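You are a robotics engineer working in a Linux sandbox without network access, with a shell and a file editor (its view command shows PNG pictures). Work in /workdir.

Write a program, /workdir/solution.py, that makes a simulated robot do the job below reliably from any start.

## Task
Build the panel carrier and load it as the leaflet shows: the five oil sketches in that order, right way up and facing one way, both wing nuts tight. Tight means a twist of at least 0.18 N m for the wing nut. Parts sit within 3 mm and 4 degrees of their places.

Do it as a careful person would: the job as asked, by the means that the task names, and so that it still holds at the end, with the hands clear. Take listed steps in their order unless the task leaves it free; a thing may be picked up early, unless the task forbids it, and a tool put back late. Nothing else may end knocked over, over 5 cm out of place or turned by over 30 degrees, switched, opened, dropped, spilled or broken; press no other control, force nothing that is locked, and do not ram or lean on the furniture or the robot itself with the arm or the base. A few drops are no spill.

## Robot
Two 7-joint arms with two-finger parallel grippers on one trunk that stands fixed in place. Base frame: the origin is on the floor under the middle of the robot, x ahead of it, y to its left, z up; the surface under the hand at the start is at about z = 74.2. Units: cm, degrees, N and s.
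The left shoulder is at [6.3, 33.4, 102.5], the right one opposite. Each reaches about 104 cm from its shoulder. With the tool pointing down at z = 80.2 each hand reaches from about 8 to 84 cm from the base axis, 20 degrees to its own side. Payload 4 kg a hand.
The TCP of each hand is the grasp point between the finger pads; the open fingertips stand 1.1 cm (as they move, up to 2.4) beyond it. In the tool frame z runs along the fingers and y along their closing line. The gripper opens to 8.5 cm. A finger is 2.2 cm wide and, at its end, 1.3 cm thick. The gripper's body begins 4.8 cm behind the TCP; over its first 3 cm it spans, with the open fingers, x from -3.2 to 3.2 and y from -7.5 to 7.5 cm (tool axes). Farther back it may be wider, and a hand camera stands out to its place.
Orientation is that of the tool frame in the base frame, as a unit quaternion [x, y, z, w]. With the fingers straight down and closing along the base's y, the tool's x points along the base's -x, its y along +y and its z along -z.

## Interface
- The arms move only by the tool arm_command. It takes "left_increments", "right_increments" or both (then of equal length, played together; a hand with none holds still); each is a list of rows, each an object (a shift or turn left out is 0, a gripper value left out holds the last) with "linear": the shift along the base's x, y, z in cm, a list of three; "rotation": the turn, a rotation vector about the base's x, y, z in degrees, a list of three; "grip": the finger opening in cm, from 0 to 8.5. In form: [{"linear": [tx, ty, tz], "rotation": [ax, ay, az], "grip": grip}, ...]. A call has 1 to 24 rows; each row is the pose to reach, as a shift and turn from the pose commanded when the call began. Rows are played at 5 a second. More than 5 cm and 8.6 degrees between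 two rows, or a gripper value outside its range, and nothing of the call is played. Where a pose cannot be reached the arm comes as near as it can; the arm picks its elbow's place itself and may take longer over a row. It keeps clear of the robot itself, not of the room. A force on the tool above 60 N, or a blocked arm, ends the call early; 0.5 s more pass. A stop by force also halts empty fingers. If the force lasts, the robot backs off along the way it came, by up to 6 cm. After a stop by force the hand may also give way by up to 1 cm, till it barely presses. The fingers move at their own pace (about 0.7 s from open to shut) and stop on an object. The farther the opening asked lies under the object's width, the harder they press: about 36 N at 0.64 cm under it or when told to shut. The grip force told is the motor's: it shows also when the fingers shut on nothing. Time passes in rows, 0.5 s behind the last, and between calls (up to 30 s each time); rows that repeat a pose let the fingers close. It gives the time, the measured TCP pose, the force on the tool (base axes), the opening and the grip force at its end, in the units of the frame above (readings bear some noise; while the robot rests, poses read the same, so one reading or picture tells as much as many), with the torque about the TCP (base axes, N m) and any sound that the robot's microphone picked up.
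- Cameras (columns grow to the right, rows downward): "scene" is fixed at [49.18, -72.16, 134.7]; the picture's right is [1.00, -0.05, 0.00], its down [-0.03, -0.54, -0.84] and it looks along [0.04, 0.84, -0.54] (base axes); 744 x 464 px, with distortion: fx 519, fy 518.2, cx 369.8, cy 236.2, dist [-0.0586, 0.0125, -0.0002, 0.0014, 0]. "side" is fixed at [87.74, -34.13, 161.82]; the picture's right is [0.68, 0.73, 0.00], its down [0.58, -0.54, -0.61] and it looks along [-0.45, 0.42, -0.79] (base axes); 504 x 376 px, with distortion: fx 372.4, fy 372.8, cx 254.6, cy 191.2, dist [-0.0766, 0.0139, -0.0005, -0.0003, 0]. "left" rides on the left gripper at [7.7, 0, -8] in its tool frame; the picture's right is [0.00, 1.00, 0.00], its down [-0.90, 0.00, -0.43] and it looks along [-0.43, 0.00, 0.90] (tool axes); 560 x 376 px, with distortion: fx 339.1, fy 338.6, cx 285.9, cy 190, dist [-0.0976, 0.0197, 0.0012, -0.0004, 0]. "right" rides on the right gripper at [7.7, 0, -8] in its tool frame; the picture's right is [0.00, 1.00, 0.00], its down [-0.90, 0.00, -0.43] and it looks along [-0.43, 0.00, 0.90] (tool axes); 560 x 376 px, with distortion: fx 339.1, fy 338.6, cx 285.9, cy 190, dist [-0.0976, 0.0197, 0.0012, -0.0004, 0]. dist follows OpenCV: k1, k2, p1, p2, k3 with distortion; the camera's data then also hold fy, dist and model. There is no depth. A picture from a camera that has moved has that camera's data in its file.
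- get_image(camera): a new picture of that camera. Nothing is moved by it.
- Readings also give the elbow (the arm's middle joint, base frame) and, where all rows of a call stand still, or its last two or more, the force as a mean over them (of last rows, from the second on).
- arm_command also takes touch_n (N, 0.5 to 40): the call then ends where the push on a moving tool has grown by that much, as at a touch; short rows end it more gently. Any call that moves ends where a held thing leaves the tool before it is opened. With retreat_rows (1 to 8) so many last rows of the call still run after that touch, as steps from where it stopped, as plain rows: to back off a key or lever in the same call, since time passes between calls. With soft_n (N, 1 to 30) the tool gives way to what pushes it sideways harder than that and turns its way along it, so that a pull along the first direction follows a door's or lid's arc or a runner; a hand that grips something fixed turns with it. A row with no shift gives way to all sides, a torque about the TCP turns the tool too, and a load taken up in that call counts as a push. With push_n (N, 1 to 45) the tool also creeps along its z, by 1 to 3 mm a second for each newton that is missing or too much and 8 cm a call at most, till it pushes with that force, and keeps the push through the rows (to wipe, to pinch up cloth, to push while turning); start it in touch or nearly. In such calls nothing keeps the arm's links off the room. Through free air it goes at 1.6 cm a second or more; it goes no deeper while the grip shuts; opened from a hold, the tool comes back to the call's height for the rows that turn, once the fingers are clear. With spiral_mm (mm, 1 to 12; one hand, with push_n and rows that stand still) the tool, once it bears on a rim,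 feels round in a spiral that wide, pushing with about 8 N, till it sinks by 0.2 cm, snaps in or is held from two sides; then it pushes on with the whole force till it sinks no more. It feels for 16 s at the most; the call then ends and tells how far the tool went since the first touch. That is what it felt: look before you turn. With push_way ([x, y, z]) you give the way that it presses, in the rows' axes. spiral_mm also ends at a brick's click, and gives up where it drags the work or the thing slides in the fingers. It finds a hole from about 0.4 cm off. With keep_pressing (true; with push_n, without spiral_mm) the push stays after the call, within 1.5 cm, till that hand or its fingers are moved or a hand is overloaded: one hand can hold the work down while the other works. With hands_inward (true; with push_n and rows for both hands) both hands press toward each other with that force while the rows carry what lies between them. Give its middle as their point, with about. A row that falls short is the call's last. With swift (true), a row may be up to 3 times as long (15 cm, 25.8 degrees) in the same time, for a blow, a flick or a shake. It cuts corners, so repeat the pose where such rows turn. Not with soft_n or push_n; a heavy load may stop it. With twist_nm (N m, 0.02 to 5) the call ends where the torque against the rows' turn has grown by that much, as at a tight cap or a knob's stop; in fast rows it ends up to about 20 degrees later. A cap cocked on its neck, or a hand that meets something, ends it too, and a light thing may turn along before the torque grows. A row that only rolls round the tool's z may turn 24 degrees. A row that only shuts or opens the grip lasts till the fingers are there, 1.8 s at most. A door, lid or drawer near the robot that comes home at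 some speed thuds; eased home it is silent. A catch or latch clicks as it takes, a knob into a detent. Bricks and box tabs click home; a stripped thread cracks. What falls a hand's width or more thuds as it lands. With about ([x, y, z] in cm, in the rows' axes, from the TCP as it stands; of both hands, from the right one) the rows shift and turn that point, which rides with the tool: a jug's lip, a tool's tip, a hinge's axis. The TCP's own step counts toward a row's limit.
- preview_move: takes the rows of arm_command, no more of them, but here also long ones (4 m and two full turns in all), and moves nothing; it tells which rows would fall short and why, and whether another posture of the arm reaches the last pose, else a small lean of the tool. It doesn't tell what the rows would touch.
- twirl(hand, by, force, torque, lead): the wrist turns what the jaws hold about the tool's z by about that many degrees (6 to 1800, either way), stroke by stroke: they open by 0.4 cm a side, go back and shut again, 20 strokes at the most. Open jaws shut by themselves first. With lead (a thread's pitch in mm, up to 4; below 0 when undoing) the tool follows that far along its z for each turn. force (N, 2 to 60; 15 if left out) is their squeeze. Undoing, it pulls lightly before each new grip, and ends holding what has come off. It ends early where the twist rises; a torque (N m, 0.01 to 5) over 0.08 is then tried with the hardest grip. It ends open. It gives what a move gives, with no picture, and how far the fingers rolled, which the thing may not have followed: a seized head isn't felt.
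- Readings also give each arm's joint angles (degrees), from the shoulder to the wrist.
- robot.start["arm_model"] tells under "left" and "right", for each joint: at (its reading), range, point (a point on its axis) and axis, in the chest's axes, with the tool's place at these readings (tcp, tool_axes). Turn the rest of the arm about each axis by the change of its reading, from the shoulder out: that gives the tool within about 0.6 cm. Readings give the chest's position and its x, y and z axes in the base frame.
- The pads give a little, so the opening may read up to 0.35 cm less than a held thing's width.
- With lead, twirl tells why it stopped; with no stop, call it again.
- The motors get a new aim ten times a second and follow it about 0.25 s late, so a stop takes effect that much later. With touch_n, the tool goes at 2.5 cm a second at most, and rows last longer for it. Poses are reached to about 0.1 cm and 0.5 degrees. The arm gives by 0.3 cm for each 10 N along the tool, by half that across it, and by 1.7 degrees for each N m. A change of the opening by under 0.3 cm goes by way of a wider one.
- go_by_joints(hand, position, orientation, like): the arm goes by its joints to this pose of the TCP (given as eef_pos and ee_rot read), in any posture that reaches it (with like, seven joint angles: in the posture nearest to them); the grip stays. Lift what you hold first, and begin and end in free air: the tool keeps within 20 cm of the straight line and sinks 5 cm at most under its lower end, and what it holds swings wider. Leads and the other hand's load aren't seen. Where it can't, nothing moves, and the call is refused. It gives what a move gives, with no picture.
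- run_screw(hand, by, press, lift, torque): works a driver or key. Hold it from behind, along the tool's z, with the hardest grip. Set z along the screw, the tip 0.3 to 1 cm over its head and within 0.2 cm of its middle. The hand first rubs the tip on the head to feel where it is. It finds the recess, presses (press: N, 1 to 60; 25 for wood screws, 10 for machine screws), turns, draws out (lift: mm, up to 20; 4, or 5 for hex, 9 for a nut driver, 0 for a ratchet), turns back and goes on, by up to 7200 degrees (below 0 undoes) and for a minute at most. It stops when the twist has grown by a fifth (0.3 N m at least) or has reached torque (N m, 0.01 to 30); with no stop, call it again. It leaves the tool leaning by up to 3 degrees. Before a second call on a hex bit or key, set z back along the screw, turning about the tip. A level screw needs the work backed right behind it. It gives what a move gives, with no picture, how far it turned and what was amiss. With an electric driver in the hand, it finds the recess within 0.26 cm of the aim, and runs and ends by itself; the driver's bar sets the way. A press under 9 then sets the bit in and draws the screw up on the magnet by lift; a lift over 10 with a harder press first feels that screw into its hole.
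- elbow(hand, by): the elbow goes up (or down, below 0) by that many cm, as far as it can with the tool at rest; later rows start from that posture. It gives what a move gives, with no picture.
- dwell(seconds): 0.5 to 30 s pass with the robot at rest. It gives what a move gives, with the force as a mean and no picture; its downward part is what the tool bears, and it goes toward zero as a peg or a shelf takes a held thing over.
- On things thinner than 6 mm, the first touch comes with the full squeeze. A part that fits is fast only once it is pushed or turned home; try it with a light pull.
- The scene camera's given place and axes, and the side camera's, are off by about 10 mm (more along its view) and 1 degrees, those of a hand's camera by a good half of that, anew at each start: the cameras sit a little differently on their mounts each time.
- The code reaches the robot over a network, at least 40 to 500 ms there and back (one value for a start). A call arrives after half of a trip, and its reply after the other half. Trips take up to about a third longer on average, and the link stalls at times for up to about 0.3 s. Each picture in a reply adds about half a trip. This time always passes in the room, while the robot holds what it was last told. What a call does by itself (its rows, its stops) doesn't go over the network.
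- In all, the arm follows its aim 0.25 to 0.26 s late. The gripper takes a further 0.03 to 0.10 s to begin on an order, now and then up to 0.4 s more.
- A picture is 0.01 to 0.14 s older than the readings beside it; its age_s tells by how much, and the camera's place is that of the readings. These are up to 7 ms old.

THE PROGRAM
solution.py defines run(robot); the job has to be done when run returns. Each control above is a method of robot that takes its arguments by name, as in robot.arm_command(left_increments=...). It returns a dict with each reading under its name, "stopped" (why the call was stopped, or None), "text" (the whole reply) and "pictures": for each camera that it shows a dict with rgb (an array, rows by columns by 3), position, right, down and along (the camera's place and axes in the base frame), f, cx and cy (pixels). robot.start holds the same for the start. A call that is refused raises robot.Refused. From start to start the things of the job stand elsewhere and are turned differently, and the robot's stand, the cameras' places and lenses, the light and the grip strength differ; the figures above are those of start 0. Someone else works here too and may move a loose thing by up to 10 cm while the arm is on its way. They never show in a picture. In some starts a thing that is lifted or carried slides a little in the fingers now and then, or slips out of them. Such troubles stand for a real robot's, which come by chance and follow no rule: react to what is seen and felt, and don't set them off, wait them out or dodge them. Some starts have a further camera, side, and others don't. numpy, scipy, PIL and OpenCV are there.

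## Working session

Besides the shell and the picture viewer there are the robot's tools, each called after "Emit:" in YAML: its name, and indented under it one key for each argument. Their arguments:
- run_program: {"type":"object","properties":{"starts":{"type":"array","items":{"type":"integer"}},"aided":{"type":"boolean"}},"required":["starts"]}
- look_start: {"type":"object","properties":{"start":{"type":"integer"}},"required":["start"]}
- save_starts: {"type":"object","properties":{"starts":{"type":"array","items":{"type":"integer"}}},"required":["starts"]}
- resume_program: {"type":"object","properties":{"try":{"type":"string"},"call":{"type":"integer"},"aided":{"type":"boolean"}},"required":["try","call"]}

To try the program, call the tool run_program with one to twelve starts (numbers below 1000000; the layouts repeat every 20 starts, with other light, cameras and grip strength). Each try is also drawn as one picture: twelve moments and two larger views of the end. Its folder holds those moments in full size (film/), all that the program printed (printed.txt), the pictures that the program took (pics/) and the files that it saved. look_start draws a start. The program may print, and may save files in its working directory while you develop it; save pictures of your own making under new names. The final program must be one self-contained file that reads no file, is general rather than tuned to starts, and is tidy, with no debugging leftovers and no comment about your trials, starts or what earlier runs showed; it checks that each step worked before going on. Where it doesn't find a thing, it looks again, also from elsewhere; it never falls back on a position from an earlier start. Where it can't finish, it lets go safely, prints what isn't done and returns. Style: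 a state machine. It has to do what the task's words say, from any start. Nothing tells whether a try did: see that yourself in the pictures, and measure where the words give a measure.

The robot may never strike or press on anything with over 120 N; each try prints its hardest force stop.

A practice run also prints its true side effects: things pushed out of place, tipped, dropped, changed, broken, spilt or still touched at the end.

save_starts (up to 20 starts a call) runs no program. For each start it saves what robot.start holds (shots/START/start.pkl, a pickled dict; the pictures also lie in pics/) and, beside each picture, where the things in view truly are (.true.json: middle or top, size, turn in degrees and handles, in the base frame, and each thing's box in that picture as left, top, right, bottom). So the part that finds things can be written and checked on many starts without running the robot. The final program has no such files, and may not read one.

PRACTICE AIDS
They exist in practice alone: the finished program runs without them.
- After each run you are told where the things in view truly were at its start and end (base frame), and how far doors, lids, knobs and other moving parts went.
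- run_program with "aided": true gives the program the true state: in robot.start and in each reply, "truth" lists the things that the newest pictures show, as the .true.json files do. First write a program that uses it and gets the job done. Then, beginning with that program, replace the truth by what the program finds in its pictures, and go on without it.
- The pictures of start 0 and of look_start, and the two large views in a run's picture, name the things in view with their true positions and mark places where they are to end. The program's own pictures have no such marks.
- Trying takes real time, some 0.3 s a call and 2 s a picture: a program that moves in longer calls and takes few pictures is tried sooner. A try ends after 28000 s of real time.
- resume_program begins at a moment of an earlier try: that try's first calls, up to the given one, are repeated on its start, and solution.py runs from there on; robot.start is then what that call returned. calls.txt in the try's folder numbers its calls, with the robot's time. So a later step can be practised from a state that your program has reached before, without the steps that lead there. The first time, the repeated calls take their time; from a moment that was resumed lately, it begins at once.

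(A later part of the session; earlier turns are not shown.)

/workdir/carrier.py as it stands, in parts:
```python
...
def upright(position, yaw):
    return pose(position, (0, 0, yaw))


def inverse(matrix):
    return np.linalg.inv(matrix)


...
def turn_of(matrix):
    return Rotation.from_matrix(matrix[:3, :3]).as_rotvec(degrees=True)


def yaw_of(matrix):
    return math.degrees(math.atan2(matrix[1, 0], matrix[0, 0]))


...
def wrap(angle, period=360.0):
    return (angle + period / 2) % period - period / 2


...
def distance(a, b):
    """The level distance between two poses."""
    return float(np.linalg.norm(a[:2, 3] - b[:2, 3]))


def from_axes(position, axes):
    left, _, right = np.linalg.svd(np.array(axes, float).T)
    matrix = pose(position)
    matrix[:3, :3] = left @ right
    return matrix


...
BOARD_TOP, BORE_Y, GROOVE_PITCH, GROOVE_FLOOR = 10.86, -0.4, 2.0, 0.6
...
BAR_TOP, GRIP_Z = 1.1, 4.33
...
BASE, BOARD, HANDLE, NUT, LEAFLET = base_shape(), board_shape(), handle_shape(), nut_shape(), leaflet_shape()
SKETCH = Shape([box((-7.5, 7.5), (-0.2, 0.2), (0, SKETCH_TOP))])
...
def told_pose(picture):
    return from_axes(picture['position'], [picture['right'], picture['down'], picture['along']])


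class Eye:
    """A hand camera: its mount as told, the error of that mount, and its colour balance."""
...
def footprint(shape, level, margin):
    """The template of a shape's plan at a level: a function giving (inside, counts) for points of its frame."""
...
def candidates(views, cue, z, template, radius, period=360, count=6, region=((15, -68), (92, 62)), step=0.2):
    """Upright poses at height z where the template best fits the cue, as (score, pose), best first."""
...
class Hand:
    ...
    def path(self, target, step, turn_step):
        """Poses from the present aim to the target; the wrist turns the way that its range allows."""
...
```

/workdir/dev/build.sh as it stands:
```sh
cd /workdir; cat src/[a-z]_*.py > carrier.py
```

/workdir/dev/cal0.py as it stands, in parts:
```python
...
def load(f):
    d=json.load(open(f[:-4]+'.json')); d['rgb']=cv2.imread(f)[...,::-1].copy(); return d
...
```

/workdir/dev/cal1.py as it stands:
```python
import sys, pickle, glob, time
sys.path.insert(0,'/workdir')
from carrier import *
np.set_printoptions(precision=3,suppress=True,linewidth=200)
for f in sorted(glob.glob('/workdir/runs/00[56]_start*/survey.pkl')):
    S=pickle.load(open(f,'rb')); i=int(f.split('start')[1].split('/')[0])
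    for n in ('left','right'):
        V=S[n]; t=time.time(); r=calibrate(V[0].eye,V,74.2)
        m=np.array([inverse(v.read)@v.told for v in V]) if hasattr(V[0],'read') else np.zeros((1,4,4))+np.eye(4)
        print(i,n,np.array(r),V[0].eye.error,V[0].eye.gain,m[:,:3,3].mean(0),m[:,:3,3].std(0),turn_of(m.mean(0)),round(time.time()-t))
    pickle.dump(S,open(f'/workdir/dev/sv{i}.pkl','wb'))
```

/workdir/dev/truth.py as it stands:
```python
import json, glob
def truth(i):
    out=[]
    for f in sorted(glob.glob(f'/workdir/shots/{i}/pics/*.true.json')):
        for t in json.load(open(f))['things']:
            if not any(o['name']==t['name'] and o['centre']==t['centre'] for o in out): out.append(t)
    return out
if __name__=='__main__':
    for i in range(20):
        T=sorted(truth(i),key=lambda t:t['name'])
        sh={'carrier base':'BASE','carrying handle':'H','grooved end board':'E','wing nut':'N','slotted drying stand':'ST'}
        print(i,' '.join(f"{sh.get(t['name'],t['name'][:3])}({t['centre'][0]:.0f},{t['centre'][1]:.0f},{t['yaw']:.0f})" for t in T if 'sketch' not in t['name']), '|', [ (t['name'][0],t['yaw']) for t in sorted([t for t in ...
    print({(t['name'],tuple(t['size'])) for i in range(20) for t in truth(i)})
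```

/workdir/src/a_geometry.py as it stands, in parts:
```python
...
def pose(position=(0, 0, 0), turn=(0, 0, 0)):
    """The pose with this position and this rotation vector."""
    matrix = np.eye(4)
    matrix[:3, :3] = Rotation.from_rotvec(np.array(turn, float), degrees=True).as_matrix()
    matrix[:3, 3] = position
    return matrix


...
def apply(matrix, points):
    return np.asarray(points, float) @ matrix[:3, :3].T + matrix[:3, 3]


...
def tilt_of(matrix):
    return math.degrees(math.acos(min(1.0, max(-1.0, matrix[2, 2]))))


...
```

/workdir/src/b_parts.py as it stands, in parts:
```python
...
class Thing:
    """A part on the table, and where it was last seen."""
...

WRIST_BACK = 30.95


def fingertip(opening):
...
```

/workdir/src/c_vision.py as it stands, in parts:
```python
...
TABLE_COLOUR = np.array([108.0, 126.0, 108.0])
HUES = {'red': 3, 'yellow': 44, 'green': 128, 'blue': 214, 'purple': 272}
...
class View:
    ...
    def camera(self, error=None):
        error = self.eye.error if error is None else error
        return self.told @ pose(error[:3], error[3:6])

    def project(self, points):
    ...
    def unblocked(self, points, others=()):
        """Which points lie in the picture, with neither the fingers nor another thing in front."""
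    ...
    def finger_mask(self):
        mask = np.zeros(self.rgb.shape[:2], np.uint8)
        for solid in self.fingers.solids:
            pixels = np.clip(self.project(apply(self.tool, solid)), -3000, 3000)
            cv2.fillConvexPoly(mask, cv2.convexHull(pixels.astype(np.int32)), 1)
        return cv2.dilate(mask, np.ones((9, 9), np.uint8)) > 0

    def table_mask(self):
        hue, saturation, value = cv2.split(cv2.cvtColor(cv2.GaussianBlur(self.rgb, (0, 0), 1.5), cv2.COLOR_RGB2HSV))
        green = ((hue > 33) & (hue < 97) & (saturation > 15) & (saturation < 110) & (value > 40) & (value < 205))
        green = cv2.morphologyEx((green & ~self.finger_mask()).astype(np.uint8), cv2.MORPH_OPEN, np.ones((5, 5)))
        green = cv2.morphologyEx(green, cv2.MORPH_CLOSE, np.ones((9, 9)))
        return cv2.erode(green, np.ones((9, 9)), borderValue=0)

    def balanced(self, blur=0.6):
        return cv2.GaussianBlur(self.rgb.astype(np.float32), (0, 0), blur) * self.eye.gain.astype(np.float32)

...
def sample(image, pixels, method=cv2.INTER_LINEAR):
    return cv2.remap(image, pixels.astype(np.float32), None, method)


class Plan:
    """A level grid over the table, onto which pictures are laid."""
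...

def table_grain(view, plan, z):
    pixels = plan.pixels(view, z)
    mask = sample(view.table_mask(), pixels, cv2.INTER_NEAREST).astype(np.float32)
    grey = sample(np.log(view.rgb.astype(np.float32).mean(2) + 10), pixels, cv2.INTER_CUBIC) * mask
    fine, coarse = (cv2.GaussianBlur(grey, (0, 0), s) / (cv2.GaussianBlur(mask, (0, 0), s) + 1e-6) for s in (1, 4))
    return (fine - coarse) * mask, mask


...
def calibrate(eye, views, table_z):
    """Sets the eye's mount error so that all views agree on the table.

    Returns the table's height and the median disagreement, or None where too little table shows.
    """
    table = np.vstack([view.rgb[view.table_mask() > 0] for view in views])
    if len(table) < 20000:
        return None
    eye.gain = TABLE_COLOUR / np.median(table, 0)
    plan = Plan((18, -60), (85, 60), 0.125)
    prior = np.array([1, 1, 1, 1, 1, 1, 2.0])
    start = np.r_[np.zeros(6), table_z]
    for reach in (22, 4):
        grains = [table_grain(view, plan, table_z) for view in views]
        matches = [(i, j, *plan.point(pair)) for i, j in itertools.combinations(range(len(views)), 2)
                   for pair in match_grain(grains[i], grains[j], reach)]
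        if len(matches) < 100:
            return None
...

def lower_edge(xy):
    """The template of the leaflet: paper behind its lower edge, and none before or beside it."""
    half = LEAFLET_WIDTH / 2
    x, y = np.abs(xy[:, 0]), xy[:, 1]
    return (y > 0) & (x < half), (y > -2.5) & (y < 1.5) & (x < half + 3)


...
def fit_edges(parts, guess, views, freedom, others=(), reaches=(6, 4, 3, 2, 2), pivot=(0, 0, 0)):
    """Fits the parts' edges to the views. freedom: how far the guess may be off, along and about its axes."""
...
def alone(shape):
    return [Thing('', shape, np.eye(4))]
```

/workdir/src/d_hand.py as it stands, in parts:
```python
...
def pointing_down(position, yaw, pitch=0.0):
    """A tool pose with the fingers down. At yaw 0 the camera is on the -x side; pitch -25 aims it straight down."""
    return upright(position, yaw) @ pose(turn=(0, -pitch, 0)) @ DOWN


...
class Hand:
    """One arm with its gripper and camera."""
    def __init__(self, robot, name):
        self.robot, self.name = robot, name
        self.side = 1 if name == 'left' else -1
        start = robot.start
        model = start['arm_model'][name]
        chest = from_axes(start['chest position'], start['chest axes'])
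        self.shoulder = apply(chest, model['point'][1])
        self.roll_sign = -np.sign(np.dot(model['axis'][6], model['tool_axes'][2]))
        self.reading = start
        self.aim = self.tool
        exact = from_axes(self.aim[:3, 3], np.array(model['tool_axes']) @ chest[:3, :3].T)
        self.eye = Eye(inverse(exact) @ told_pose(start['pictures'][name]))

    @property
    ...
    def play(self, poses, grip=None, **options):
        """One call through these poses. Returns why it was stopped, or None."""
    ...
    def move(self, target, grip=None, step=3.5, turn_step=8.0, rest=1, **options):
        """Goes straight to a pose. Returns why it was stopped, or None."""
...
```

View /workdir/view/a.png

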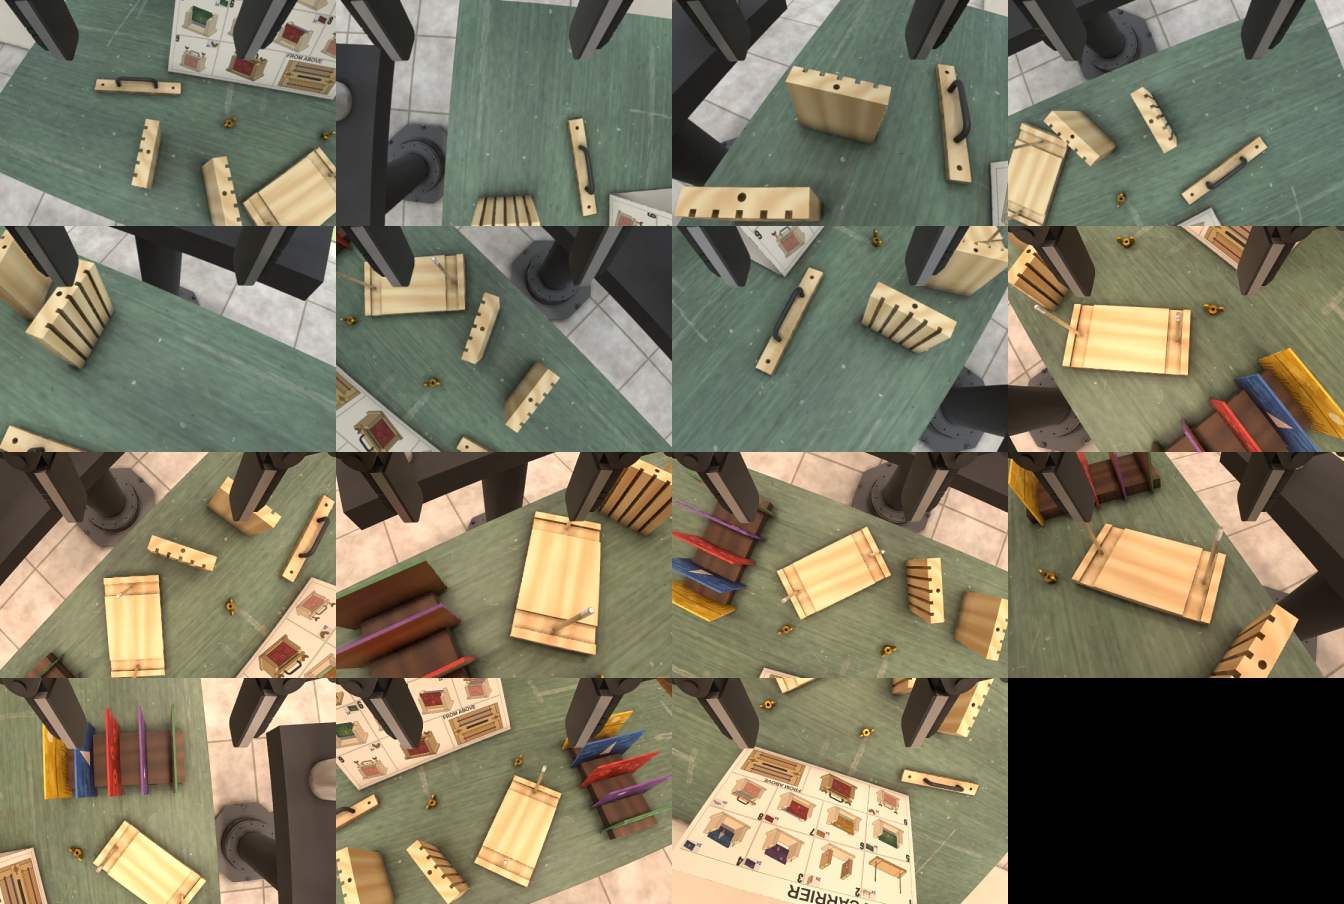

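```bash
cd /workdir; python - <<'E'
import re
s=open('src/c_vision.py').read()
a=s.index("    def table_mask(self):"); b=s.index("    def balanced(")
s=s[:a]+'''    def table_mask(self):
        ratio = np.log((self.balanced(1.5) + 1) / TABLE_COLOUR)
        tint = np.linalg.norm(ratio[..., ::2] - ratio[..., 1:2], axis=2)
        green = (tint < 0.11) & (ratio[..., 1] > -0.9) & (ratio[..., 1] < 0.4) & ~self.finger_mask()
        green = cv2.morphologyEx(green.astype(np.uint8), cv2.MORPH_OPEN, np.ones((5, 5)))
        green = cv2.morphologyEx(green, cv2.MORPH_CLOSE, np.ones((9, 9)))
        return cv2.erode(green, np.ones((9, 9)), borderValue=0)

'''+s[b:]
s=s.replace('''def table_grain(view, plan, z):''','''def balance(eye, views, table_z):
    """Sets the eye's gain so that the commonest colour on the table becomes TABLE_COLOUR."""
    plan = Plan((36, -50), (70, 50), 0.7)
    colours = []
    for view in views:
        pixels = plan.pixels(view, table_z)
        free = sample((~view.finger_mask()).astype(np.float32), pixels) > 0.99
        colours.append(sample(cv2.blur(view.rgb, (5, 5)), pixels)[free])
    colours = np.log(np.vstack(colours) + 1.0)
    tints = colours[:, ::2] - colours[:, 1:2]
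    near = np.ones(len(colours), bool)
    for radius in (0.2, 0.1, 0.07, 0.07):
        near = np.linalg.norm(tints - np.median(tints[near], 0), axis=1) < radius
    eye.gain = TABLE_COLOUR / np.exp(np.median(colours[near], 0))


def table_grain(view, plan, z):''')
s=s.replace('''    table = np.vstack([view.rgb[view.table_mask() > 0] for view in views])
    if len(table) < 20000:
        return None
    eye.gain = TABLE_COLOUR / np.median(table, 0)
''','''    balance(eye, views, table_z)
''')
open('src/c_vision.py','w').write(s)
E
sh dev/build.sh; time python dev/cal1.py
```

```text
0 left [74.18  0.02] [-0.153  0.189  0.146  0.033  0.343 -0.174] [0.761 0.797 0.812] [0. 0. 0.] [0. 0. 0.] [0. 0. 0.] 5
0 right [74.19   0.015] [-0.151 -0.219 -0.44  -0.338 -0.015  0.265] [0.745 0.768 0.766] [0. 0. 0.] [0. 0. 0.] [0. 0. 0.] 4
1 left [74.268  0.017] [-0.123  0.967 -0.784 -0.035  0.157  0.958] [1.029 1.068 1.091] [0. 0. 0.] [0. 0. 0.] [0. 0. 0.] 4
1 right [74.203  0.016] [-0.066  0.081  0.875 -0.544  0.332  0.435] [0.893 0.92  0.947] [0. 0. 0.] [0. 0. 0.] [0. 0. 0.] 3
11 left [74.234  0.02 ] [ 0.152 -0.067 -0.705 -0.814 -0.132  0.289] [1.113 1.125 1.125] [0. 0. 0.] [0. 0. 0.] [0. 0. 0.] 4
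11 right [74.208  0.012] [-0.129 -0.289 -0.795  0.173  0.275  0.65 ] [0.761 0.72  0.688] [0. 0. 0.] [0. 0. 0.] [0. 0. 0.] 3
10 left [74.218  0.015] [-0.608 -0.298  0.895  0.282  0.607  0.295] [1.08  1.068 1.049] [ 7.679 -0.004 -7.969] [0.05  0.044 0.017] [-19.972 -20.022  88.309] 4
10 right [74.123  0.014] [-0.421 -0.037 -0.105  0.367  0.245  0.405] [0.824 0.962 1.102] [ 7.694 -0.017 -7.971] [0.043 0.047 0.022] [-19.961 -20.012  88.365] 4
12 left [74.184  0.012] [-0.117 -0.252 -0.467 -0.221 -0.091 -0.244] [1.059 1.086 1.091] [ 7.676  0.011 -7.978] [0.034 0.03  0.025] [-20.002 -19.959  88.457] 5
12 right [74.16   0.014] [-0.444  0.054 -0.238  0.512 -0.464  0.135] [0.982 0.984 0.982] [ 7.679 -0.004 -7.987] [0.039 0.038 0.022] [-19.984 -19.977  88.428] 4
14 left [74.132  0.014] [-0.018  0.665 -0.094 -0.148  0.203  0.176] [0.885 0.887 0.878] [ 7.684  0.024 -7.97 ] [0.063 0.073 0.027] [-19.982 -20.025  88.448] 7
14 right [74.136  0.018] [ 0.27  -0.038  0.189 -0.222 -0.325  0.292] [1.029 1.008 0.991] [ 7.668 -0.015 -7.98 ] [0.051 0.065 0.017] [-20.008 -20.007  88.413] 7
15 left [74.217  0.014] [-0.549  0.024  0.441 -0.507  0.741 -0.605] [0.885 0.9   0.923] [ 7.699 -0.015 -7.972] [0.061 0.058 0.019] [-20.007 -19.977  88.369] 9
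15 right [74.166  0.015] [-0.434  0.51  -1.391  0.032  0.463  0.814] [0.844 0.869 0.857] [ 7.698 -0.    -7.963] [0.049 0.053 0.029] [-19.979 -19.995  88.367] 6
16 left [74.199  0.016] [-0.001 -0.085 -0.23  -0.319  0.006 -0.638] [0.947 0.984 1.029] [ 7.688 -0.015 -7.966] [0.058 0.058 0.022] [-19.967 -19.993  88.356] 6
16 right [74.241  0.013] [-0.032 -0.007 -0.651  0.033  0.163  0.841] [0.761 0.813 0.85 ] [ 7.697  0.015 -7.951] [0.054 0.057 0.033] [-19.942 -19.995  88.314] 5
17 left [74.229  0.017] [-0.216 -0.163  0.286  0.482  0.222 -0.125] [1.091 1.105 1.113] [ 7.704 -0.014 -7.967] [0.049 0.039 0.01 ] [-19.98  -20.005  88.374] 3
17 right [74.138  0.015] [-0.285 -0.238 -0.17   0.397 -0.108 -0.255] [1.059 0.992 0.939] [ 7.695  0.011 -7.966] [0.051 0.05  0.025] [-19.981 -19.981  88.319] 5
19 left [74.289  0.018] [ 0.393  0.815 -0.768  0.154 -0.372 -0.278] [0.931 0.933 0.915] [ 7.731 -0.019 -7.95 ] [0.067 0.076 0.024] [-19.936 -19.94   88.32 ] 4
19 right [74.267  0.017] [ 0.265  0.141  0.16  -0.069  0.117 -0.166] [0.923 0.94  0.9  ] [ 7.724  0.015 -7.959] [0.047 0.062 0.027] [-19.995 -19.959  88.305] 4
2 left [74.19   0.018] [-0.211  0.043  0.611  0.33   0.023  0.608] [1.019 1.041 1.049] [ 7.687 -0.013 -7.967] [0.043 0.053 0.018] [-19.981 -19.996  88.497] 4
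2 right [74.049  0.019] [ 0.717 -0.091 -0.499  0.345  0.545  0.399] [0.982 0.947 0.931] [ 7.71   0.01  -7.967] [0.044 0.054 0.015] [-19.929 -20.037  88.456] 4
3 left [74.269  0.014] [-0.613  0.017 -0.918 -0.489  0.207 -0.006] [1.091 1.041 1.009] [ 7.712  0.021 -7.962] [0.046 0.049 0.028] [-19.996 -19.996  88.365] 4
3 right [74.193  0.012] [ 0.011  0.231 -0.028  0.544  0.137  0.001] [0.9   0.881 0.893] [ 7.686  0.011 -7.961] [0.066 0.059 0.026] [-20.011 -19.952  88.315] 4
4 left [74.222  0.018] [-0.265 -0.102  0.432 -0.072  0.088  0.373] [1.059 1.145 1.2  ] [ 7.707  0.017 -7.971] [0.046 0.049 0.036] [-19.962 -19.993  88.279] 4
4 right [74.276  0.02 ] [-0.215  0.376 -0.485  0.135  0.686 -0.142] [0.991 1.068 1.059] [ 7.684  0.011 -7.969] [0.052 0.042 0.017] [-20.    -19.957  88.258] 4
6 left [74.148  0.013] [-0.131 -0.369 -0.464 -0.563  0.347  0.563] [0.9   0.875 0.857] [ 7.677  0.006 -7.971] [0.048 0.052 0.023] [-19.993 -19.996  88.416] 4
6 right [74.146  0.015] [ 0.339 -0.13   0.525  0.641 -0.785  0.293] [0.837 0.834 0.818] [ 7.674 -0.01  -7.964] [0.047 0.06  0.028] [-19.969 -20.011  88.395] 4
8 left [74.212  0.014] [-0.46  -0.312 -0.128  0.118  0.281  0.242] [0.982 0.969 0.956] [ 7.716  0.016 -7.971] [0.046 0.037 0.025] [-19.96  -20.006  88.527] 4
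8 right [74.228  0.02 ] [ 0.16   0.12   0.162  0.194 -0.041 -0.091] [0.783 0.846 0.878] [ 7.704  0.003 -7.977] [0.045 0.04  0.03 ] [-20.002 -19.973  88.512] 4
real	2m17.366s
user	1m53.025s
sys	0m29.749s
```

```bash
cd /workdir; cat > dev/find1.py <<'E'
import sys, pickle, time
sys.path[:0]=['/workdir','/workdir/dev']
from carrier import *
from truth import truth
np.set_printoptions(precision=2,suppress=True,linewidth=200)
Z=74.2
def tr(i,name):
    out=[]
    for t in truth(i):
        if t['name']==name:
            out.append(upright((*t['centre'][:2],t['foot_top_z'][0]),t['yaw']+(90 if 'board' in name else 0)))
    return out
def match(p,T,period=360):
    if not T: return ''
    t=min(T,key=lambda t:distance(t,p)); d=inverse(t)@p
    return f"{d[0,3]:.1f},{d[1,3]:.1f},{wrap(yaw_of(d),period):.0f}" if distance(t,p)<2 else 'X'
if __name__=='__main__':
  for i in map(int,sys.argv[1:]):
    S=pickle.load(open(f'/workdir/dev/sv{i}.pkl','rb')); V=S['left']+S['right']+[S['leaf']]
    for name,cue,lev,tpl,rad,per in [('carrier base','wood',1.5,footprint(BASE,1.0,1.5),14.5,180),('grooved end board','wood',BOARD_TOP,footprint(BOARD,10.8,1.0),7.2,360),
        ('carrying handle','wood',BAR_TOP,footprint(HANDLE,1.0,1.0),12,180),('wing nut','yellow',1.3,footprint(NUT,0.97,1.2),3.8,180),
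        ('red oil sketch','red',10,footprint(SKETCH,9,0.8),8.5,180),('green oil sketch','green',10,footprint(SKETCH,9,0.8),8.5,180),('leaflet','paper',0,lower_edge,24.5,360)]:
        t=time.time(); C=candidates(V,cue,Z+lev,tpl,rad,per,count=4,step=0.4 if name in('leaflet','carrier base') else 0.2)
        print(i,name[:9],f'{time.time()-t:.1f}s',' | '.join(f"{s:.2f} {match(p,tr(i,name),per)}" for s,p in C))
E
python dev/find1.py 0 1 10 17
```

```text
0 carrier b 0.7s 0.89 -0.1,0.1,-1 | 0.58 X | 0.57 X | 0.54 X
0 grooved e 2.9s 0.86 -0.0,0.1,-2 | 0.84 0.1,-0.2,0 | 0.71 1.9,0.0,-2 | 0.65 X
0 carrying  3.3s 0.73 0.1,-0.1,0 | 0.56 X | 0.55 X | 0.54 X
0 wing nut 1.0s 0.69 0.3,-0.2,-8 | 0.69 -0.2,-0.0,3 | 0.52 X | 0.40 X
0 red oil s 1.5s 0.56 0.2,-0.1,0 | 0.46 X | 0.41 X | 0.36 X
0 green oil 1.5s 0.74 -0.0,-0.2,0 | 0.62 X | 0.62 X | 0.53 X
0 leaflet 1.1s 0.86  | 0.78  | 0.77  | 0.77 
1 carrier b 0.6s 0.92 -0.2,0.1,1 | 0.60 X | 0.60 X | 0.51 X
1 grooved e 2.4s 0.85 0.0,0.0,1 | 0.81 -0.1,-0.0,0 | 0.71 X | 0.67 X
1 carrying  2.8s 0.72 0.1,0.1,-1 | 0.57 X | 0.57 X | 0.56 X
1 wing nut 1.0s 0.72 -0.1,0.0,-5 | 0.70 -0.1,-0.2,3 | 0.60 X | 0.45 X
1 red oil s 1.5s 0.60 0.1,-0.2,-0 | 0.51 X | 0.47 X | 0.39 X
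1 green oil 1.6s 0.71 -0.4,-0.2,-0 | 0.66 X | 0.64 1.9,-0.2,-0 | 0.61 X
1 leaflet 1.1s 0.87 X | 0.84 X | 0.79 X | 0.79 X
10 carrier b 0.6s 0.91 -0.1,0.1,1 | 0.64 X | 0.61 X | 0.60 X
10 grooved e 2.6s 0.91 -0.1,-0.2,-1 | 0.89 -0.1,0.1,-2 | 0.69 X | 0.65 X
10 carrying  2.9s 0.80 -0.0,-0.0,-1 | 0.61 X | 0.59 X | 0.55 X
10 wing nut 1.1s 0.74 0.3,0.0,1 | 0.70 -0.4,-0.0,-3 | 0.59 X | 0.44 X
10 red oil s 1.5s 0.42 -0.1,-0.0,-1 | 0.34 X | 0.34 X | 0.29 X
10 green oil 1.6s 0.68 0.0,-0.2,2 | 0.61 X | 0.60 X | 0.56 X
10 leaflet 1.0s 0.86 X | 0.85 X | 0.80 X | 0.80 X
17 carrier b 0.6s 0.92 -0.0,0.0,1 | 0.65 X | 0.65 X | 0.60 X
17 grooved e 2.4s 0.90 -0.1,0.1,1 | 0.89 -0.0,0.0,1 | 0.67 2.0,0.1,1 | 0.64 -1.8,-0.1,1
17 carrying  3.3s 0.79 -0.2,-0.0,0 | 0.62 X | 0.59 X | 0.57 X
17 wing nut 1.2s 0.69 -0.1,-0.2,-1 | 0.66 0.1,0.3,5 | 0.58 X | 0.45 X
17 red oil s 1.6s 0.38 0.1,0.2,0 | 0.31 X | 0.29 X | 0.24 X
17 green oil 1.6s 0.59 -0.1,-0.1,0 | 0.50 X | 0.46 X | 0.39 X
17 leaflet 1.1s 0.90  | 0.88  | 0.84  | 0.82 
```

```bash
cd /workdir; cat > dev/find2.py <<'E'
from find1 import *
def best_views(V,shape,place,n=6):
    pts=apply(place,shape.points[::7])
    sc=[v.unblocked(pts).mean()/np.linalg.norm(v.camera()[:3,3]-place[:3,3])**0.5 for v in V]
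    return [V[k] for k in np.argsort(sc)[::-1][:n] if sc[k]>0.02]
for i in map(int,sys.argv[1:]):
    S=pickle.load(open(f'/workdir/dev/sv{i}.pkl','rb')); V=S['left']+S['right']+[S['leaf']]
    for name,shape,z0,cue,lev,tpl,rad,per in [('carrier base',BASE,0,'wood',1.5,footprint(BASE,1.0,1.5),14.5,180),('grooved end board',BOARD,0,'wood',BOARD_TOP,footprint(BOARD,10.8,1.0),7.2,360),
        ('carrying handle',HANDLE,0,'wood',BAR_TOP,footprint(HANDLE,1.0,1.0),12,180),('wing nut',NUT,0,'yellow',1.3,footprint(NUT,0.97,1.2),3.8,180)]+[
        (c+' oil sketch',SKETCH,0.6,c,10.6,footprint(SKETCH,9,0.8),8.5,180) for c in HUES]:
        t=time.time(); C=candidates(V,cue,Z+lev,tpl,rad,per,count=3,step=0.4 if name in('leaflet','carrier base') else 0.2)
        out=[]
        for s,p in C:
            p[2,3]=Z+z0
            f=fit_edges(alone(shape),p,best_views(V,shape,p),(.5,.5,.1,.1 if z0==0 else 2,.1,5))
            m=match(f.pose,tr(i,name),per)
            out.append(f"{s:.2f} s{f.support:.2f} {m}"+(f" z{f.pose[2,3]-Z-z0:.2f} t{tilt_of(f.pose):.1f}" if m!='X' else ''))
        print(i,name[:9],f'{time.time()-t:.1f}s',' | '.join(out))
E
cd dev; python find2.py 0 10 17
```

```text
0 carrier b 1.3s 0.89 s0.76 0.1,-0.1,-0 z0.01 t0.1 | 0.58 s0.28 X | 0.57 s0.08 X
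0 grooved e 3.2s 0.86 s0.83 -0.0,0.0,-0 z0.00 t0.1 | 0.84 s0.69 0.0,-0.1,0 z-0.01 t0.1 | 0.71 s0.65 2.0,0.0,-0 z-0.01 t0.1
0 carrying  3.2s 0.73 s0.78 0.1,0.0,-0 z0.03 t0.1 | 0.56 s0.39 X | 0.55 s0.29 X
0 wing nut 1.2s 0.69 s0.77 0.1,0.0,-1 z0.01 t0.0 | 0.69 s0.84 -0.0,-0.1,0 z-0.03 t0.0 | 0.52 s0.56 X
0 red oil s 1.9s 0.59 s0.77 0.1,0.0,0 z-0.04 t0.2 | 0.49 s0.47 X | 0.47 s0.49 1.7,0.3,0 z-0.05 t1.5
0 yellow oi 1.9s 0.48 s0.37 0.1,-0.1,2 z0.07 t0.6 | 0.42 s0.32 -1.9,-0.5,1 z0.55 t0.5 | 0.37 s0.42 X
0 green oil 2.0s 0.80 s0.69 0.1,-0.1,0 z-0.01 t0.6 | 0.68 s0.43 X | 0.65 s0.40 X
0 blue oil  1.8s 0.60 s0.73 0.1,-0.0,0 z-0.04 t0.2 | 0.50 s0.42 X | 0.47 s0.53 0.7,0.4,0 z-0.03 t2.6
0 purple oi 1.9s 0.81 s0.76 0.1,-0.1,0 z-0.03 t0.2 | 0.69 s0.51 -2.0,-0.1,0 z-0.03 t0.3 | 0.67 s0.54 X
10 carrier b 1.4s 0.91 s0.87 -0.2,0.1,-0 z-0.04 t0.2 | 0.64 s0.08 X | 0.61 s0.35 X
10 grooved e 3.0s 0.91 s0.90 -0.0,-0.2,-0 z0.00 t0.2 | 0.89 s0.90 -0.0,0.1,0 z0.02 t0.0 | 0.69 s0.26 X
10 carrying  3.4s 0.80 s0.80 -0.1,-0.0,-1 z0.02 t0.0 | 0.61 s0.40 X | 0.59 s0.42 X
10 wing nut 1.2s 0.74 s0.81 0.1,-0.1,0 z-0.06 t0.0 | 0.70 s0.79 -0.1,0.1,0 z0.01 t0.0 | 0.59 s0.47 X
10 red oil s 1.9s 0.44 s0.74 -0.1,0.0,0 z-0.11 t0.3 | 0.37 s0.53 1.2,0.3,0 z-0.18 t1.6 | 0.36 s0.72 -0.1,0.0,0 z-0.09 t0.4
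10 yellow oi 1.9s 0.50 s0.13 X | 0.46 s0.08 X | 0.41 s0.11 X
10 green oil 1.9s 0.69 s0.69 -0.1,-0.0,0 z-0.12 t0.1 | 0.63 s0.39 X | 0.63 s0.66 -0.0,-0.0,0 z-0.12 t0.0
10 blue oil  2.1s 0.39 s0.75 -0.1,0.3,0 z0.12 t2.7 | 0.30 s0.59 1.2,0.4,1 z0.04 t2.7 | 0.29 s0.56 X
10 purple oi 1.9s 0.65 s0.74 -0.1,-0.0,0 z-0.13 t0.0 | 0.61 s0.74 -0.1,-0.0,0 z-0.14 t0.0 | 0.55 s0.50 2.0,-0.0,0 z-0.14 t0.1
17 carrier b 1.4s 0.92 s0.83 0.1,0.0,-0 z-0.04 t0.2 | 0.65 s0.21 X | 0.65 s0.14 X
17 grooved e 3.1s 0.90 s0.82 -0.1,0.1,0 z0.08 t0.1 | 0.89 s0.80 0.1,-0.1,-0 z0.08 t0.1 | 0.67 s0.48 1.9,0.1,0 z0.08 t0.1
17 carrying  3.4s 0.79 s0.75 -0.0,-0.1,0 z0.03 t0.1 | 0.62 s0.39 X | 0.59 s0.40 X
17 wing nut 1.3s 0.69 s0.70 0.1,-0.1,-1 z-0.00 t0.0 | 0.66 s0.69 -0.1,-0.0,1 z-0.07 t0.0 | 0.58 s0.35 X
17 red oil s 1.9s 0.39 s0.69 0.1,0.1,0 z-0.11 t0.1 | 0.32 s0.39 X | 0.30 s0.37 X
17 yellow oi 1.9s 0.40 s0.57 0.1,0.1,0 z-0.10 t0.5 | 0.35 s0.12 X | 0.35 s0.10 X
17 green oil 2.2s 0.59 s0.51 0.1,0.2,0 z0.04 t1.3 | 0.47 s0.41 -1.5,0.2,0 z0.05 t1.3 | 0.46 s0.42 X
17 blue oil  2.0s 0.41 s0.67 0.1,-0.0,0 z-0.14 t0.3 | 0.32 s0.43 X | 0.30 s0.36 X
17 purple oi 1.9s 0.44 s0.67 0.1,0.0,0 z-0.09 t0.2 | 0.34 s0.46 X | 0.34 s0.43 X
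```

```bash
cd /workdir/dev; cat > col2.py <<'E'
from find1 import *
import colorsys
for c in list(HUES)+['base','boardside','nut']:
    rows=[];faces=[]
    for i in [0,1,2,3,4,6,8,10,11,12,14,15,16,17,19]:
        S=pickle.load(open(f'/workdir/dev/sv{i}.pkl','rb')); V=S['right']+S['left']
        oth=[Thing('',SKETCH,tr(i,k+' oil sketch')[0]) for k in HUES if k!=c]
        if c in HUES:
            P=tr(i,c+' oil sketch')[0]; top=np.array([(x,0,10.01) for x in np.arange(-6,6.1,.5)]); face=np.array([(x,-.21,z) for x in np.arange(-6,6.1,1) for z in (7,8,9)]); oth.append(Thing('',SKETCH,P))
        elif c=='base':
            P=tr(i,'carrier base')[0]; top=np.array([(x,y,1.7) for x in np.arange(-6,6.1,1) for y in (-3,0,3)]); face=top
        elif c=='nut':
            P=tr(i,'wing nut')[0]; top=np.array([(0,y,1.) for y in (-.6,.6)]); face=np.array([(y,0,2.2) for y in (-1.2,1.2)])
        else:
            P=tr(i,'grooved end board')[0]; top=np.array([(x,0,10.9) for x in (-4,-3,3,4)]); face=np.array([(x,-1.3,z) for x in np.arange(-4,4.1,1) for z in (2,5,8)]);oth.append(Thing('',BOARD,P))
        for v in V:
            im=v.balanced()
            for pts,acc in((top,rows),(face,faces)):
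                w=apply(P,pts); o=[Thing('',t.shape,t.pose@pose((0,.07,-.07))) for t in oth]; ok=v.unblocked(w,o)
                if ok.sum()>len(pts)*.5: acc.append(np.median(sample(im,v.project(w[ok])[None])[0],0))
    for nm,a in(('top',rows),('face',faces)):
        a=np.array(a,np.float32); h=cv2.cvtColor(a[None]/255,cv2.COLOR_RGB2HSV)[0]; h[:,0]=wrap(h[:,0]-HUES.get(c,40))+HUES.get(c,40)
        print(c,nm,len(a),'H',np.percentile(h[:,0],[3,50,97]).round(),'S',np.percentile(h[:,1],[3,50,97]),'V',np.percentile(h[:,2],[3,50,97]))
E
python col2.py
```

```text
red top 68 H [3. 5. 6.] S [0.55 0.61 0.66] V [0.58 0.68 0.81]
red face 44 H [3. 6. 8.] S [0.53 0.67 0.78] V [0.39 0.47 0.62]
yellow top 63 H [44. 49. 64.] S [0.45 0.59 0.7 ] V [0.68 0.8  0.92]
yellow face 60 H [42. 45. 47.] S [0.6  0.75 0.79] V [0.49 0.6  0.76]
green top 59 H [114. 127. 133.] S [0.27 0.33 0.4 ] V [0.44 0.53 0.59]
green face 15 H [100. 126. 132.] S [0.23 0.32 0.47] V [0.36 0.45 0.55]
blue top 74 H [212. 216. 223.] S [0.21 0.49 0.58] V [0.5  0.61 0.72]
blue face 56 H [213. 216. 220.] S [0.41 0.55 0.65] V [0.34 0.43 0.56]
purple top 66 H [272. 276. 286.] S [0.31 0.38 0.43] V [0.48 0.58 0.66]
purple face 27 H [268. 275. 284.] S [0.29 0.37 0.51] V [0.33 0.38 0.5 ]
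base top 136 H [37. 42. 77.] S [0.17 0.31 0.37] V [0.73 0.87 0.99]
base face 136 H [37. 42. 77.] S [0.17 0.31 0.37] V [0.73 0.87 0.99]
boardside top 72 H [38. 42. 84.] S [0.11 0.28 0.33] V [0.76 0.91 1.02]
boardside face 45 H [37. 40. 45.] S [0.28 0.39 0.45] V [0.41 0.57 0.73]
nut top 117 H [41. 43. 47.] S [0.58 0.68 0.74] V [0.44 0.62 0.81]
nut face 111 H [42. 45. 48.] S [0.46 0.58 0.68] V [0.45 0.62 0.76]
```

```bash
cd /workdir/dev; cat > cue1.py <<'E'
from find1 import *
ims=[]
for i in (10,0,17):
  S=pickle.load(open(f'/workdir/dev/sv{i}.pkl','rb')); V=S['right']+S['left']+[S['leaf']]
  row=[]
  for c in ('yellow','blue'):
    plan=Plan((25,-60),(85,0),0.2); tot=0;w=1e-6; lg=0
    for v in V:
        px=plan.pixels(v,84.8); seen=sample((~v.finger_mask()).astype(np.float32),px); cu=sample(v.cue(c),px)
        tot=tot+seen*cu; w=w+seen; lg=lg+seen*np.log(cu+0.1)
    row+=[tot/w,(np.exp(lg/w)-0.1)*(w>1.5)]
  ims.append(np.hstack(row))
cv2.imwrite('/workdir/view/a.png',np.clip(np.vstack(ims)*255,0,255).astype(np.uint8))
E
python cue1.py
```

```text
(no output)
```

View /workdir/view/a.png

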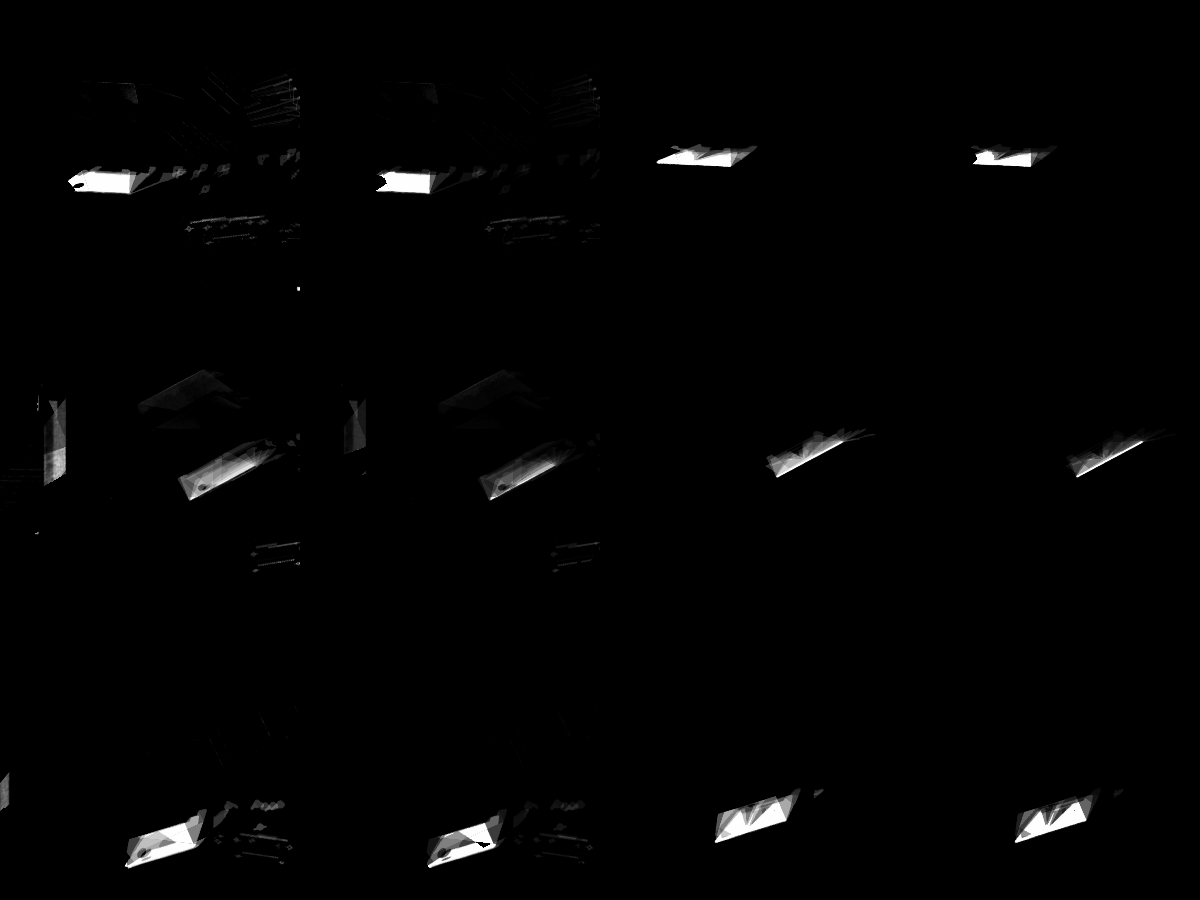

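```bash
cd /workdir; python - <<'E'
s=open('src/c_vision.py').read()
s=s.replace('''def lower_edge(xy):''','''def top_edge(xy):
    """The template of a sketch: paint on its top edge, and none behind or beside it."""
    x, y = np.abs(xy[:, 0]), xy[:, 1]
    return (x < 7.5) & (y < 0.2), (y > -0.3) & (y < np.where(x < 7.5, 1.0, 0.2)) & (x < 10)


def lower_edge(xy):''')
open('src/c_vision.py','w').write(s)
E
sh dev/build.sh; cd dev; cat > find3.py <<'E'
from find1 import *
def best_views(V,shape,place,n=6):
    pts=apply(place,shape.points[::7])
    sc=[v.unblocked(pts).mean()/np.linalg.norm(v.camera()[:3,3]-place[:3,3])**0.5 for v in V]
    return [V[k] for k in np.argsort(sc)[::-1][:n] if sc[k]>0.02]
for i in map(int,sys.argv[1:]):
    S=pickle.load(open(f'/workdir/dev/sv{i}.pkl','rb')); V=S['left']+S['right']+[S['leaf']]
    for name,shape,z0,cue,lev,tpl,rad,per in [(c+' oil sketch',SKETCH,0.6,c,10.6,top_edge,10,360) for c in HUES]:
        t=time.time(); C=candidates(V,cue,Z+lev,tpl,rad,per,count=2,region=((20,-68),(85,10)))
        out=[]
        for s,p in C:
            p[2,3]=Z+z0
            f=fit_edges(alone(shape),p,best_views(V,shape,p),(.5,.5,.1,.1 if z0==0 else 2,.1,5))
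            m=match(f.pose,tr(i,name),per)
            out.append(f"{s:.2f} s{f.support:.2f} {m}")
        print(i,name[:3],' | '.join(out),end=' || ')
    print()
E
python find3.py 0 10 17 15 19 3 6
```

```text
0 red 0.92 s0.77 0.1,0.0,0 | 0.74 s0.46 1.9,0.3,0 || 0 yel 0.88 s0.40 0.1,0.0,0 | 0.72 s0.45 X || 0 gre 0.79 s0.69 0.1,-0.1,0 | 0.58 s0.40 X || 0 blu 0.92 s0.73 0.1,-0.0,0 | 0.75 s0.43 X || 0 pur 0.82 s0.76 0.1,-0.1,0 | 0.63 s0.54 X || 
10 red 0.93 s0.74 -0.1,0.0,0 | 0.72 s0.47 X || 10 yel 0.75 s0.37 X | 0.72 s0.69 -0.1,0.0,0 || 10 gre 0.74 s0.69 -0.1,-0.0,0 | 0.65 s0.44 -1.6,-0.1,-180 || 10 blu 0.88 s0.74 -0.1,0.3,0 | 0.73 s0.56 X || 10 pur 0.87 s0.73 -0.1,-0.0,0 | 0.69 s0.54 0.9,-0.0,0 || 
17 red 0.93 s0.69 0.1,0.1,0 | 0.72 s0.37 X || 17 yel 0.91 s0.57 0.1,0.1,0 | 0.78 s0.51 X || 17 gre 0.91 s0.52 0.1,0.2,0 | 0.71 s0.35 X || 17 blu 0.92 s0.67 0.1,-0.0,0 | 0.71 s0.62 X || 17 pur 0.95 s0.67 0.1,0.0,0 | 0.72 s0.42 X || 
15 red 0.93 s0.72 -0.0,0.6,-0 | 0.72 s0.44 X || 15 yel 0.89 s0.65 0.0,0.2,-0 | 0.83 s0.50 X || 15 gre 0.89 s0.69 -0.1,0.1,-0 | 0.68 s0.46 X || 15 blu 0.88 s0.89 -0.1,-0.1,-0 | 0.69 s0.50 X || 15 pur 0.92 s0.68 -0.0,0.3,-0 | 0.70 s0.49 X || 
19 red 0.91 s0.55 -0.0,0.1,-0 | 0.73 s0.21 1.9,0.5,-3 || 19 yel 0.89 s0.52 -0.0,-0.6,-0 | 0.69 s0.31 X || 19 gre 0.84 s0.46 0.0,0.1,-0 | 0.70 s0.28 X || 19 blu 0.91 s0.55 -0.0,0.1,-0 | 0.70 s0.33 X || 19 pur 0.87 s0.55 -0.0,0.1,-0 | 0.68 s0.06 X || 
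3 red 0.89 s0.66 0.2,0.0,0 | 0.72 s0.37 X || 3 yel 0.86 s0.78 0.1,0.1,0 | 0.71 s0.53 X || 3 gre 0.70 s0.50 0.2,-0.0,-180 | 0.54 s0.28 X || 3 blu 0.88 s0.77 0.2,-0.0,0 | 0.67 s0.51 X || 3 pur 0.74 s0.70 0.2,-0.0,0 | 0.59 s0.42 X || 
6 red 0.89 s0.59 -0.0,-0.2,-0 | 0.73 s0.37 X || 6 yel 0.80 s0.81 -0.1,0.0,-0 | 0.75 s0.47 X || 6 gre 0.70 s0.43 -0.0,-0.3,-0 | 0.57 s0.28 X || 6 blu 0.89 s0.62 -0.1,-0.2,-0 | 0.69 s0.35 X || 6 pur 0.76 s0.51 0.0,-0.3,-0 | 0.65 s0.32 X || 
```

```bash
cd /workdir/dev; cat > leaf1.py <<'E'
from find1 import *
ims=[]
for i in (1,10,12,14,19,4):
    S=pickle.load(open(f'/workdir/dev/sv{i}.pkl','rb')); V=S['left']+S['right']+[S['leaf']]
    C=candidates(V,'paper',Z,lower_edge,24.5,360,count=3,step=0.4,region=((45,-40),(100,50)))
    T=tr(i,'leaflet')[0]
    print(i,[(round(s,2),(inverse(T)@p)[:2,3],round(yaw_of(inverse(T)@p))) for s,p in C])
    v=S['leaf']; im=v.rgb[...,::-1].copy()
    for q in v.project(apply(C[0][1],LEAFLET.points)): cv2.circle(im,tuple(int(a) for a in q),1,(0,0,255),-1)
    ims.append(im[::-1,::-1])
cv2.imwrite('/workdir/view/a.png',np.vstack([np.hstack(ims[:3]),np.hstack(ims[3:])]))
E
python leaf1.py
```

```text
1 [(0.87, array([-0.07, -9.26]), -1), (0.79, array([-6.58, -9.21]), -1), (0.74, array([-18.83,  22.1 ]), 169)]
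10 [(0.86, array([ 0.17, -9.29]), -1), (0.78, array([-19.45,  21.33]), 173), (0.78, array([-6.28, -9.3 ]), -1)]
12 [(0.84, array([26.12, 36.43]), -171), (0.83, array([-0.62, -9.51]), 0), (0.82, array([-19.71,  29.18]), -170)]
14 [(0.83, array([ 4.16, 31.75]), -167), (0.8, array([-14.15,  27.52]), -167), (0.79, array([-0.66, -9.59]), 0)]
19 [(0.82, array([ 0.92, -9.17]), 1), (0.81, array([-18.91,  20.15]), -178), (0.79, array([13.87, 21.3 ]), -178)]
4 [(0.86, array([-0.74, -9.01]), 0), (0.8, array([-2.75, 14.55]), -179), (0.8, array([-7.14, -9.13]), 0)]
```

View /workdir/view/a.png

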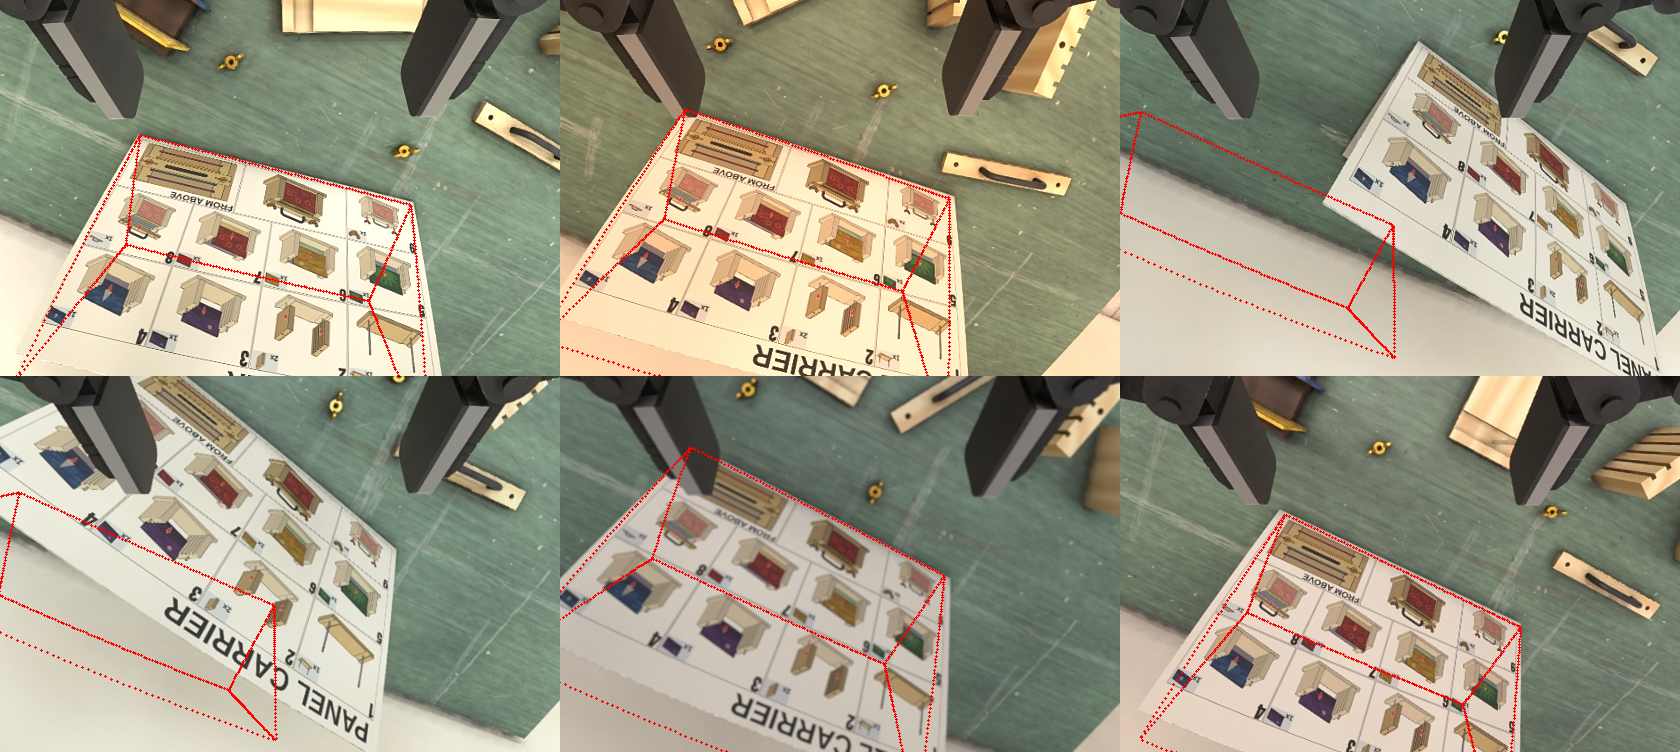

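```bash
cd /workdir; python - <<'E'
s=open('src/d_hand.py').read()
s=s.replace('''        exact = from_axes(self.aim[:3, 3], np.array(model['tool_axes']) @ chest[:3, :3].T)
        self.eye = Eye(inverse(exact) @ told_pose(start['pictures'][name]))
''','''        self.eye = Eye(CAMERA_MOUNT)
''')
open('src/d_hand.py','w').write(s)
s=open('src/b_parts.py').read()
s=s.replace("WRIST_BACK = 30.95\n","WRIST_BACK = 30.95\nCAMERA_MOUNT = pose((7.695, 0, -7.97), (-19.98, -19.98, 88.38))\n")
open('src/b_parts.py','w').write(s)
E
sh dev/build.sh; cp solution.py dev/survey_solution.py; cat > solution.py <<'E'
import sys, pickle
sys.path.insert(0,'/workdir')
from carrier import *
np.set_printoptions(precision=3,suppress=True,linewidth=200)
def run(robot):
    h=Hand(robot,'right'); f=open('log.txt','w')
    def e(T,t): return np.r_[t[:3,3]-T[:3,3],turn_of(t@inverse(T))]
    for p,yaw in (((45,-12,98),150),((52,8,99),250)):
        T=pointing_down(p,yaw); h.move(pose((0,0,3))@T); A=T.copy()
        print('pose',p,file=f)
        for k in range(7):
            h.play([pose((0,0,z))@A for z in (0.8,0.8,0.5,0.25,0,0)])
            r=h.tool; v=h.view().tool
            h.reading=robot.dwell(seconds=0.5); r2=h.tool
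            print(k,'read',e(T,r),'cam',e(T,v),'read2',e(T,r2),file=f)
            if k>=1:
                d=e(T,v); A=pose(A[:3,3]-d[:3],-d[3:])@pose(-A[:3,3])@A
        for k in range(6):
            h.play([pose((0,0,-0.3*(k+1)))@A]*2)
            print('down',e(T,h.view().tool),file=f)
E
```

```text
(no output)
```

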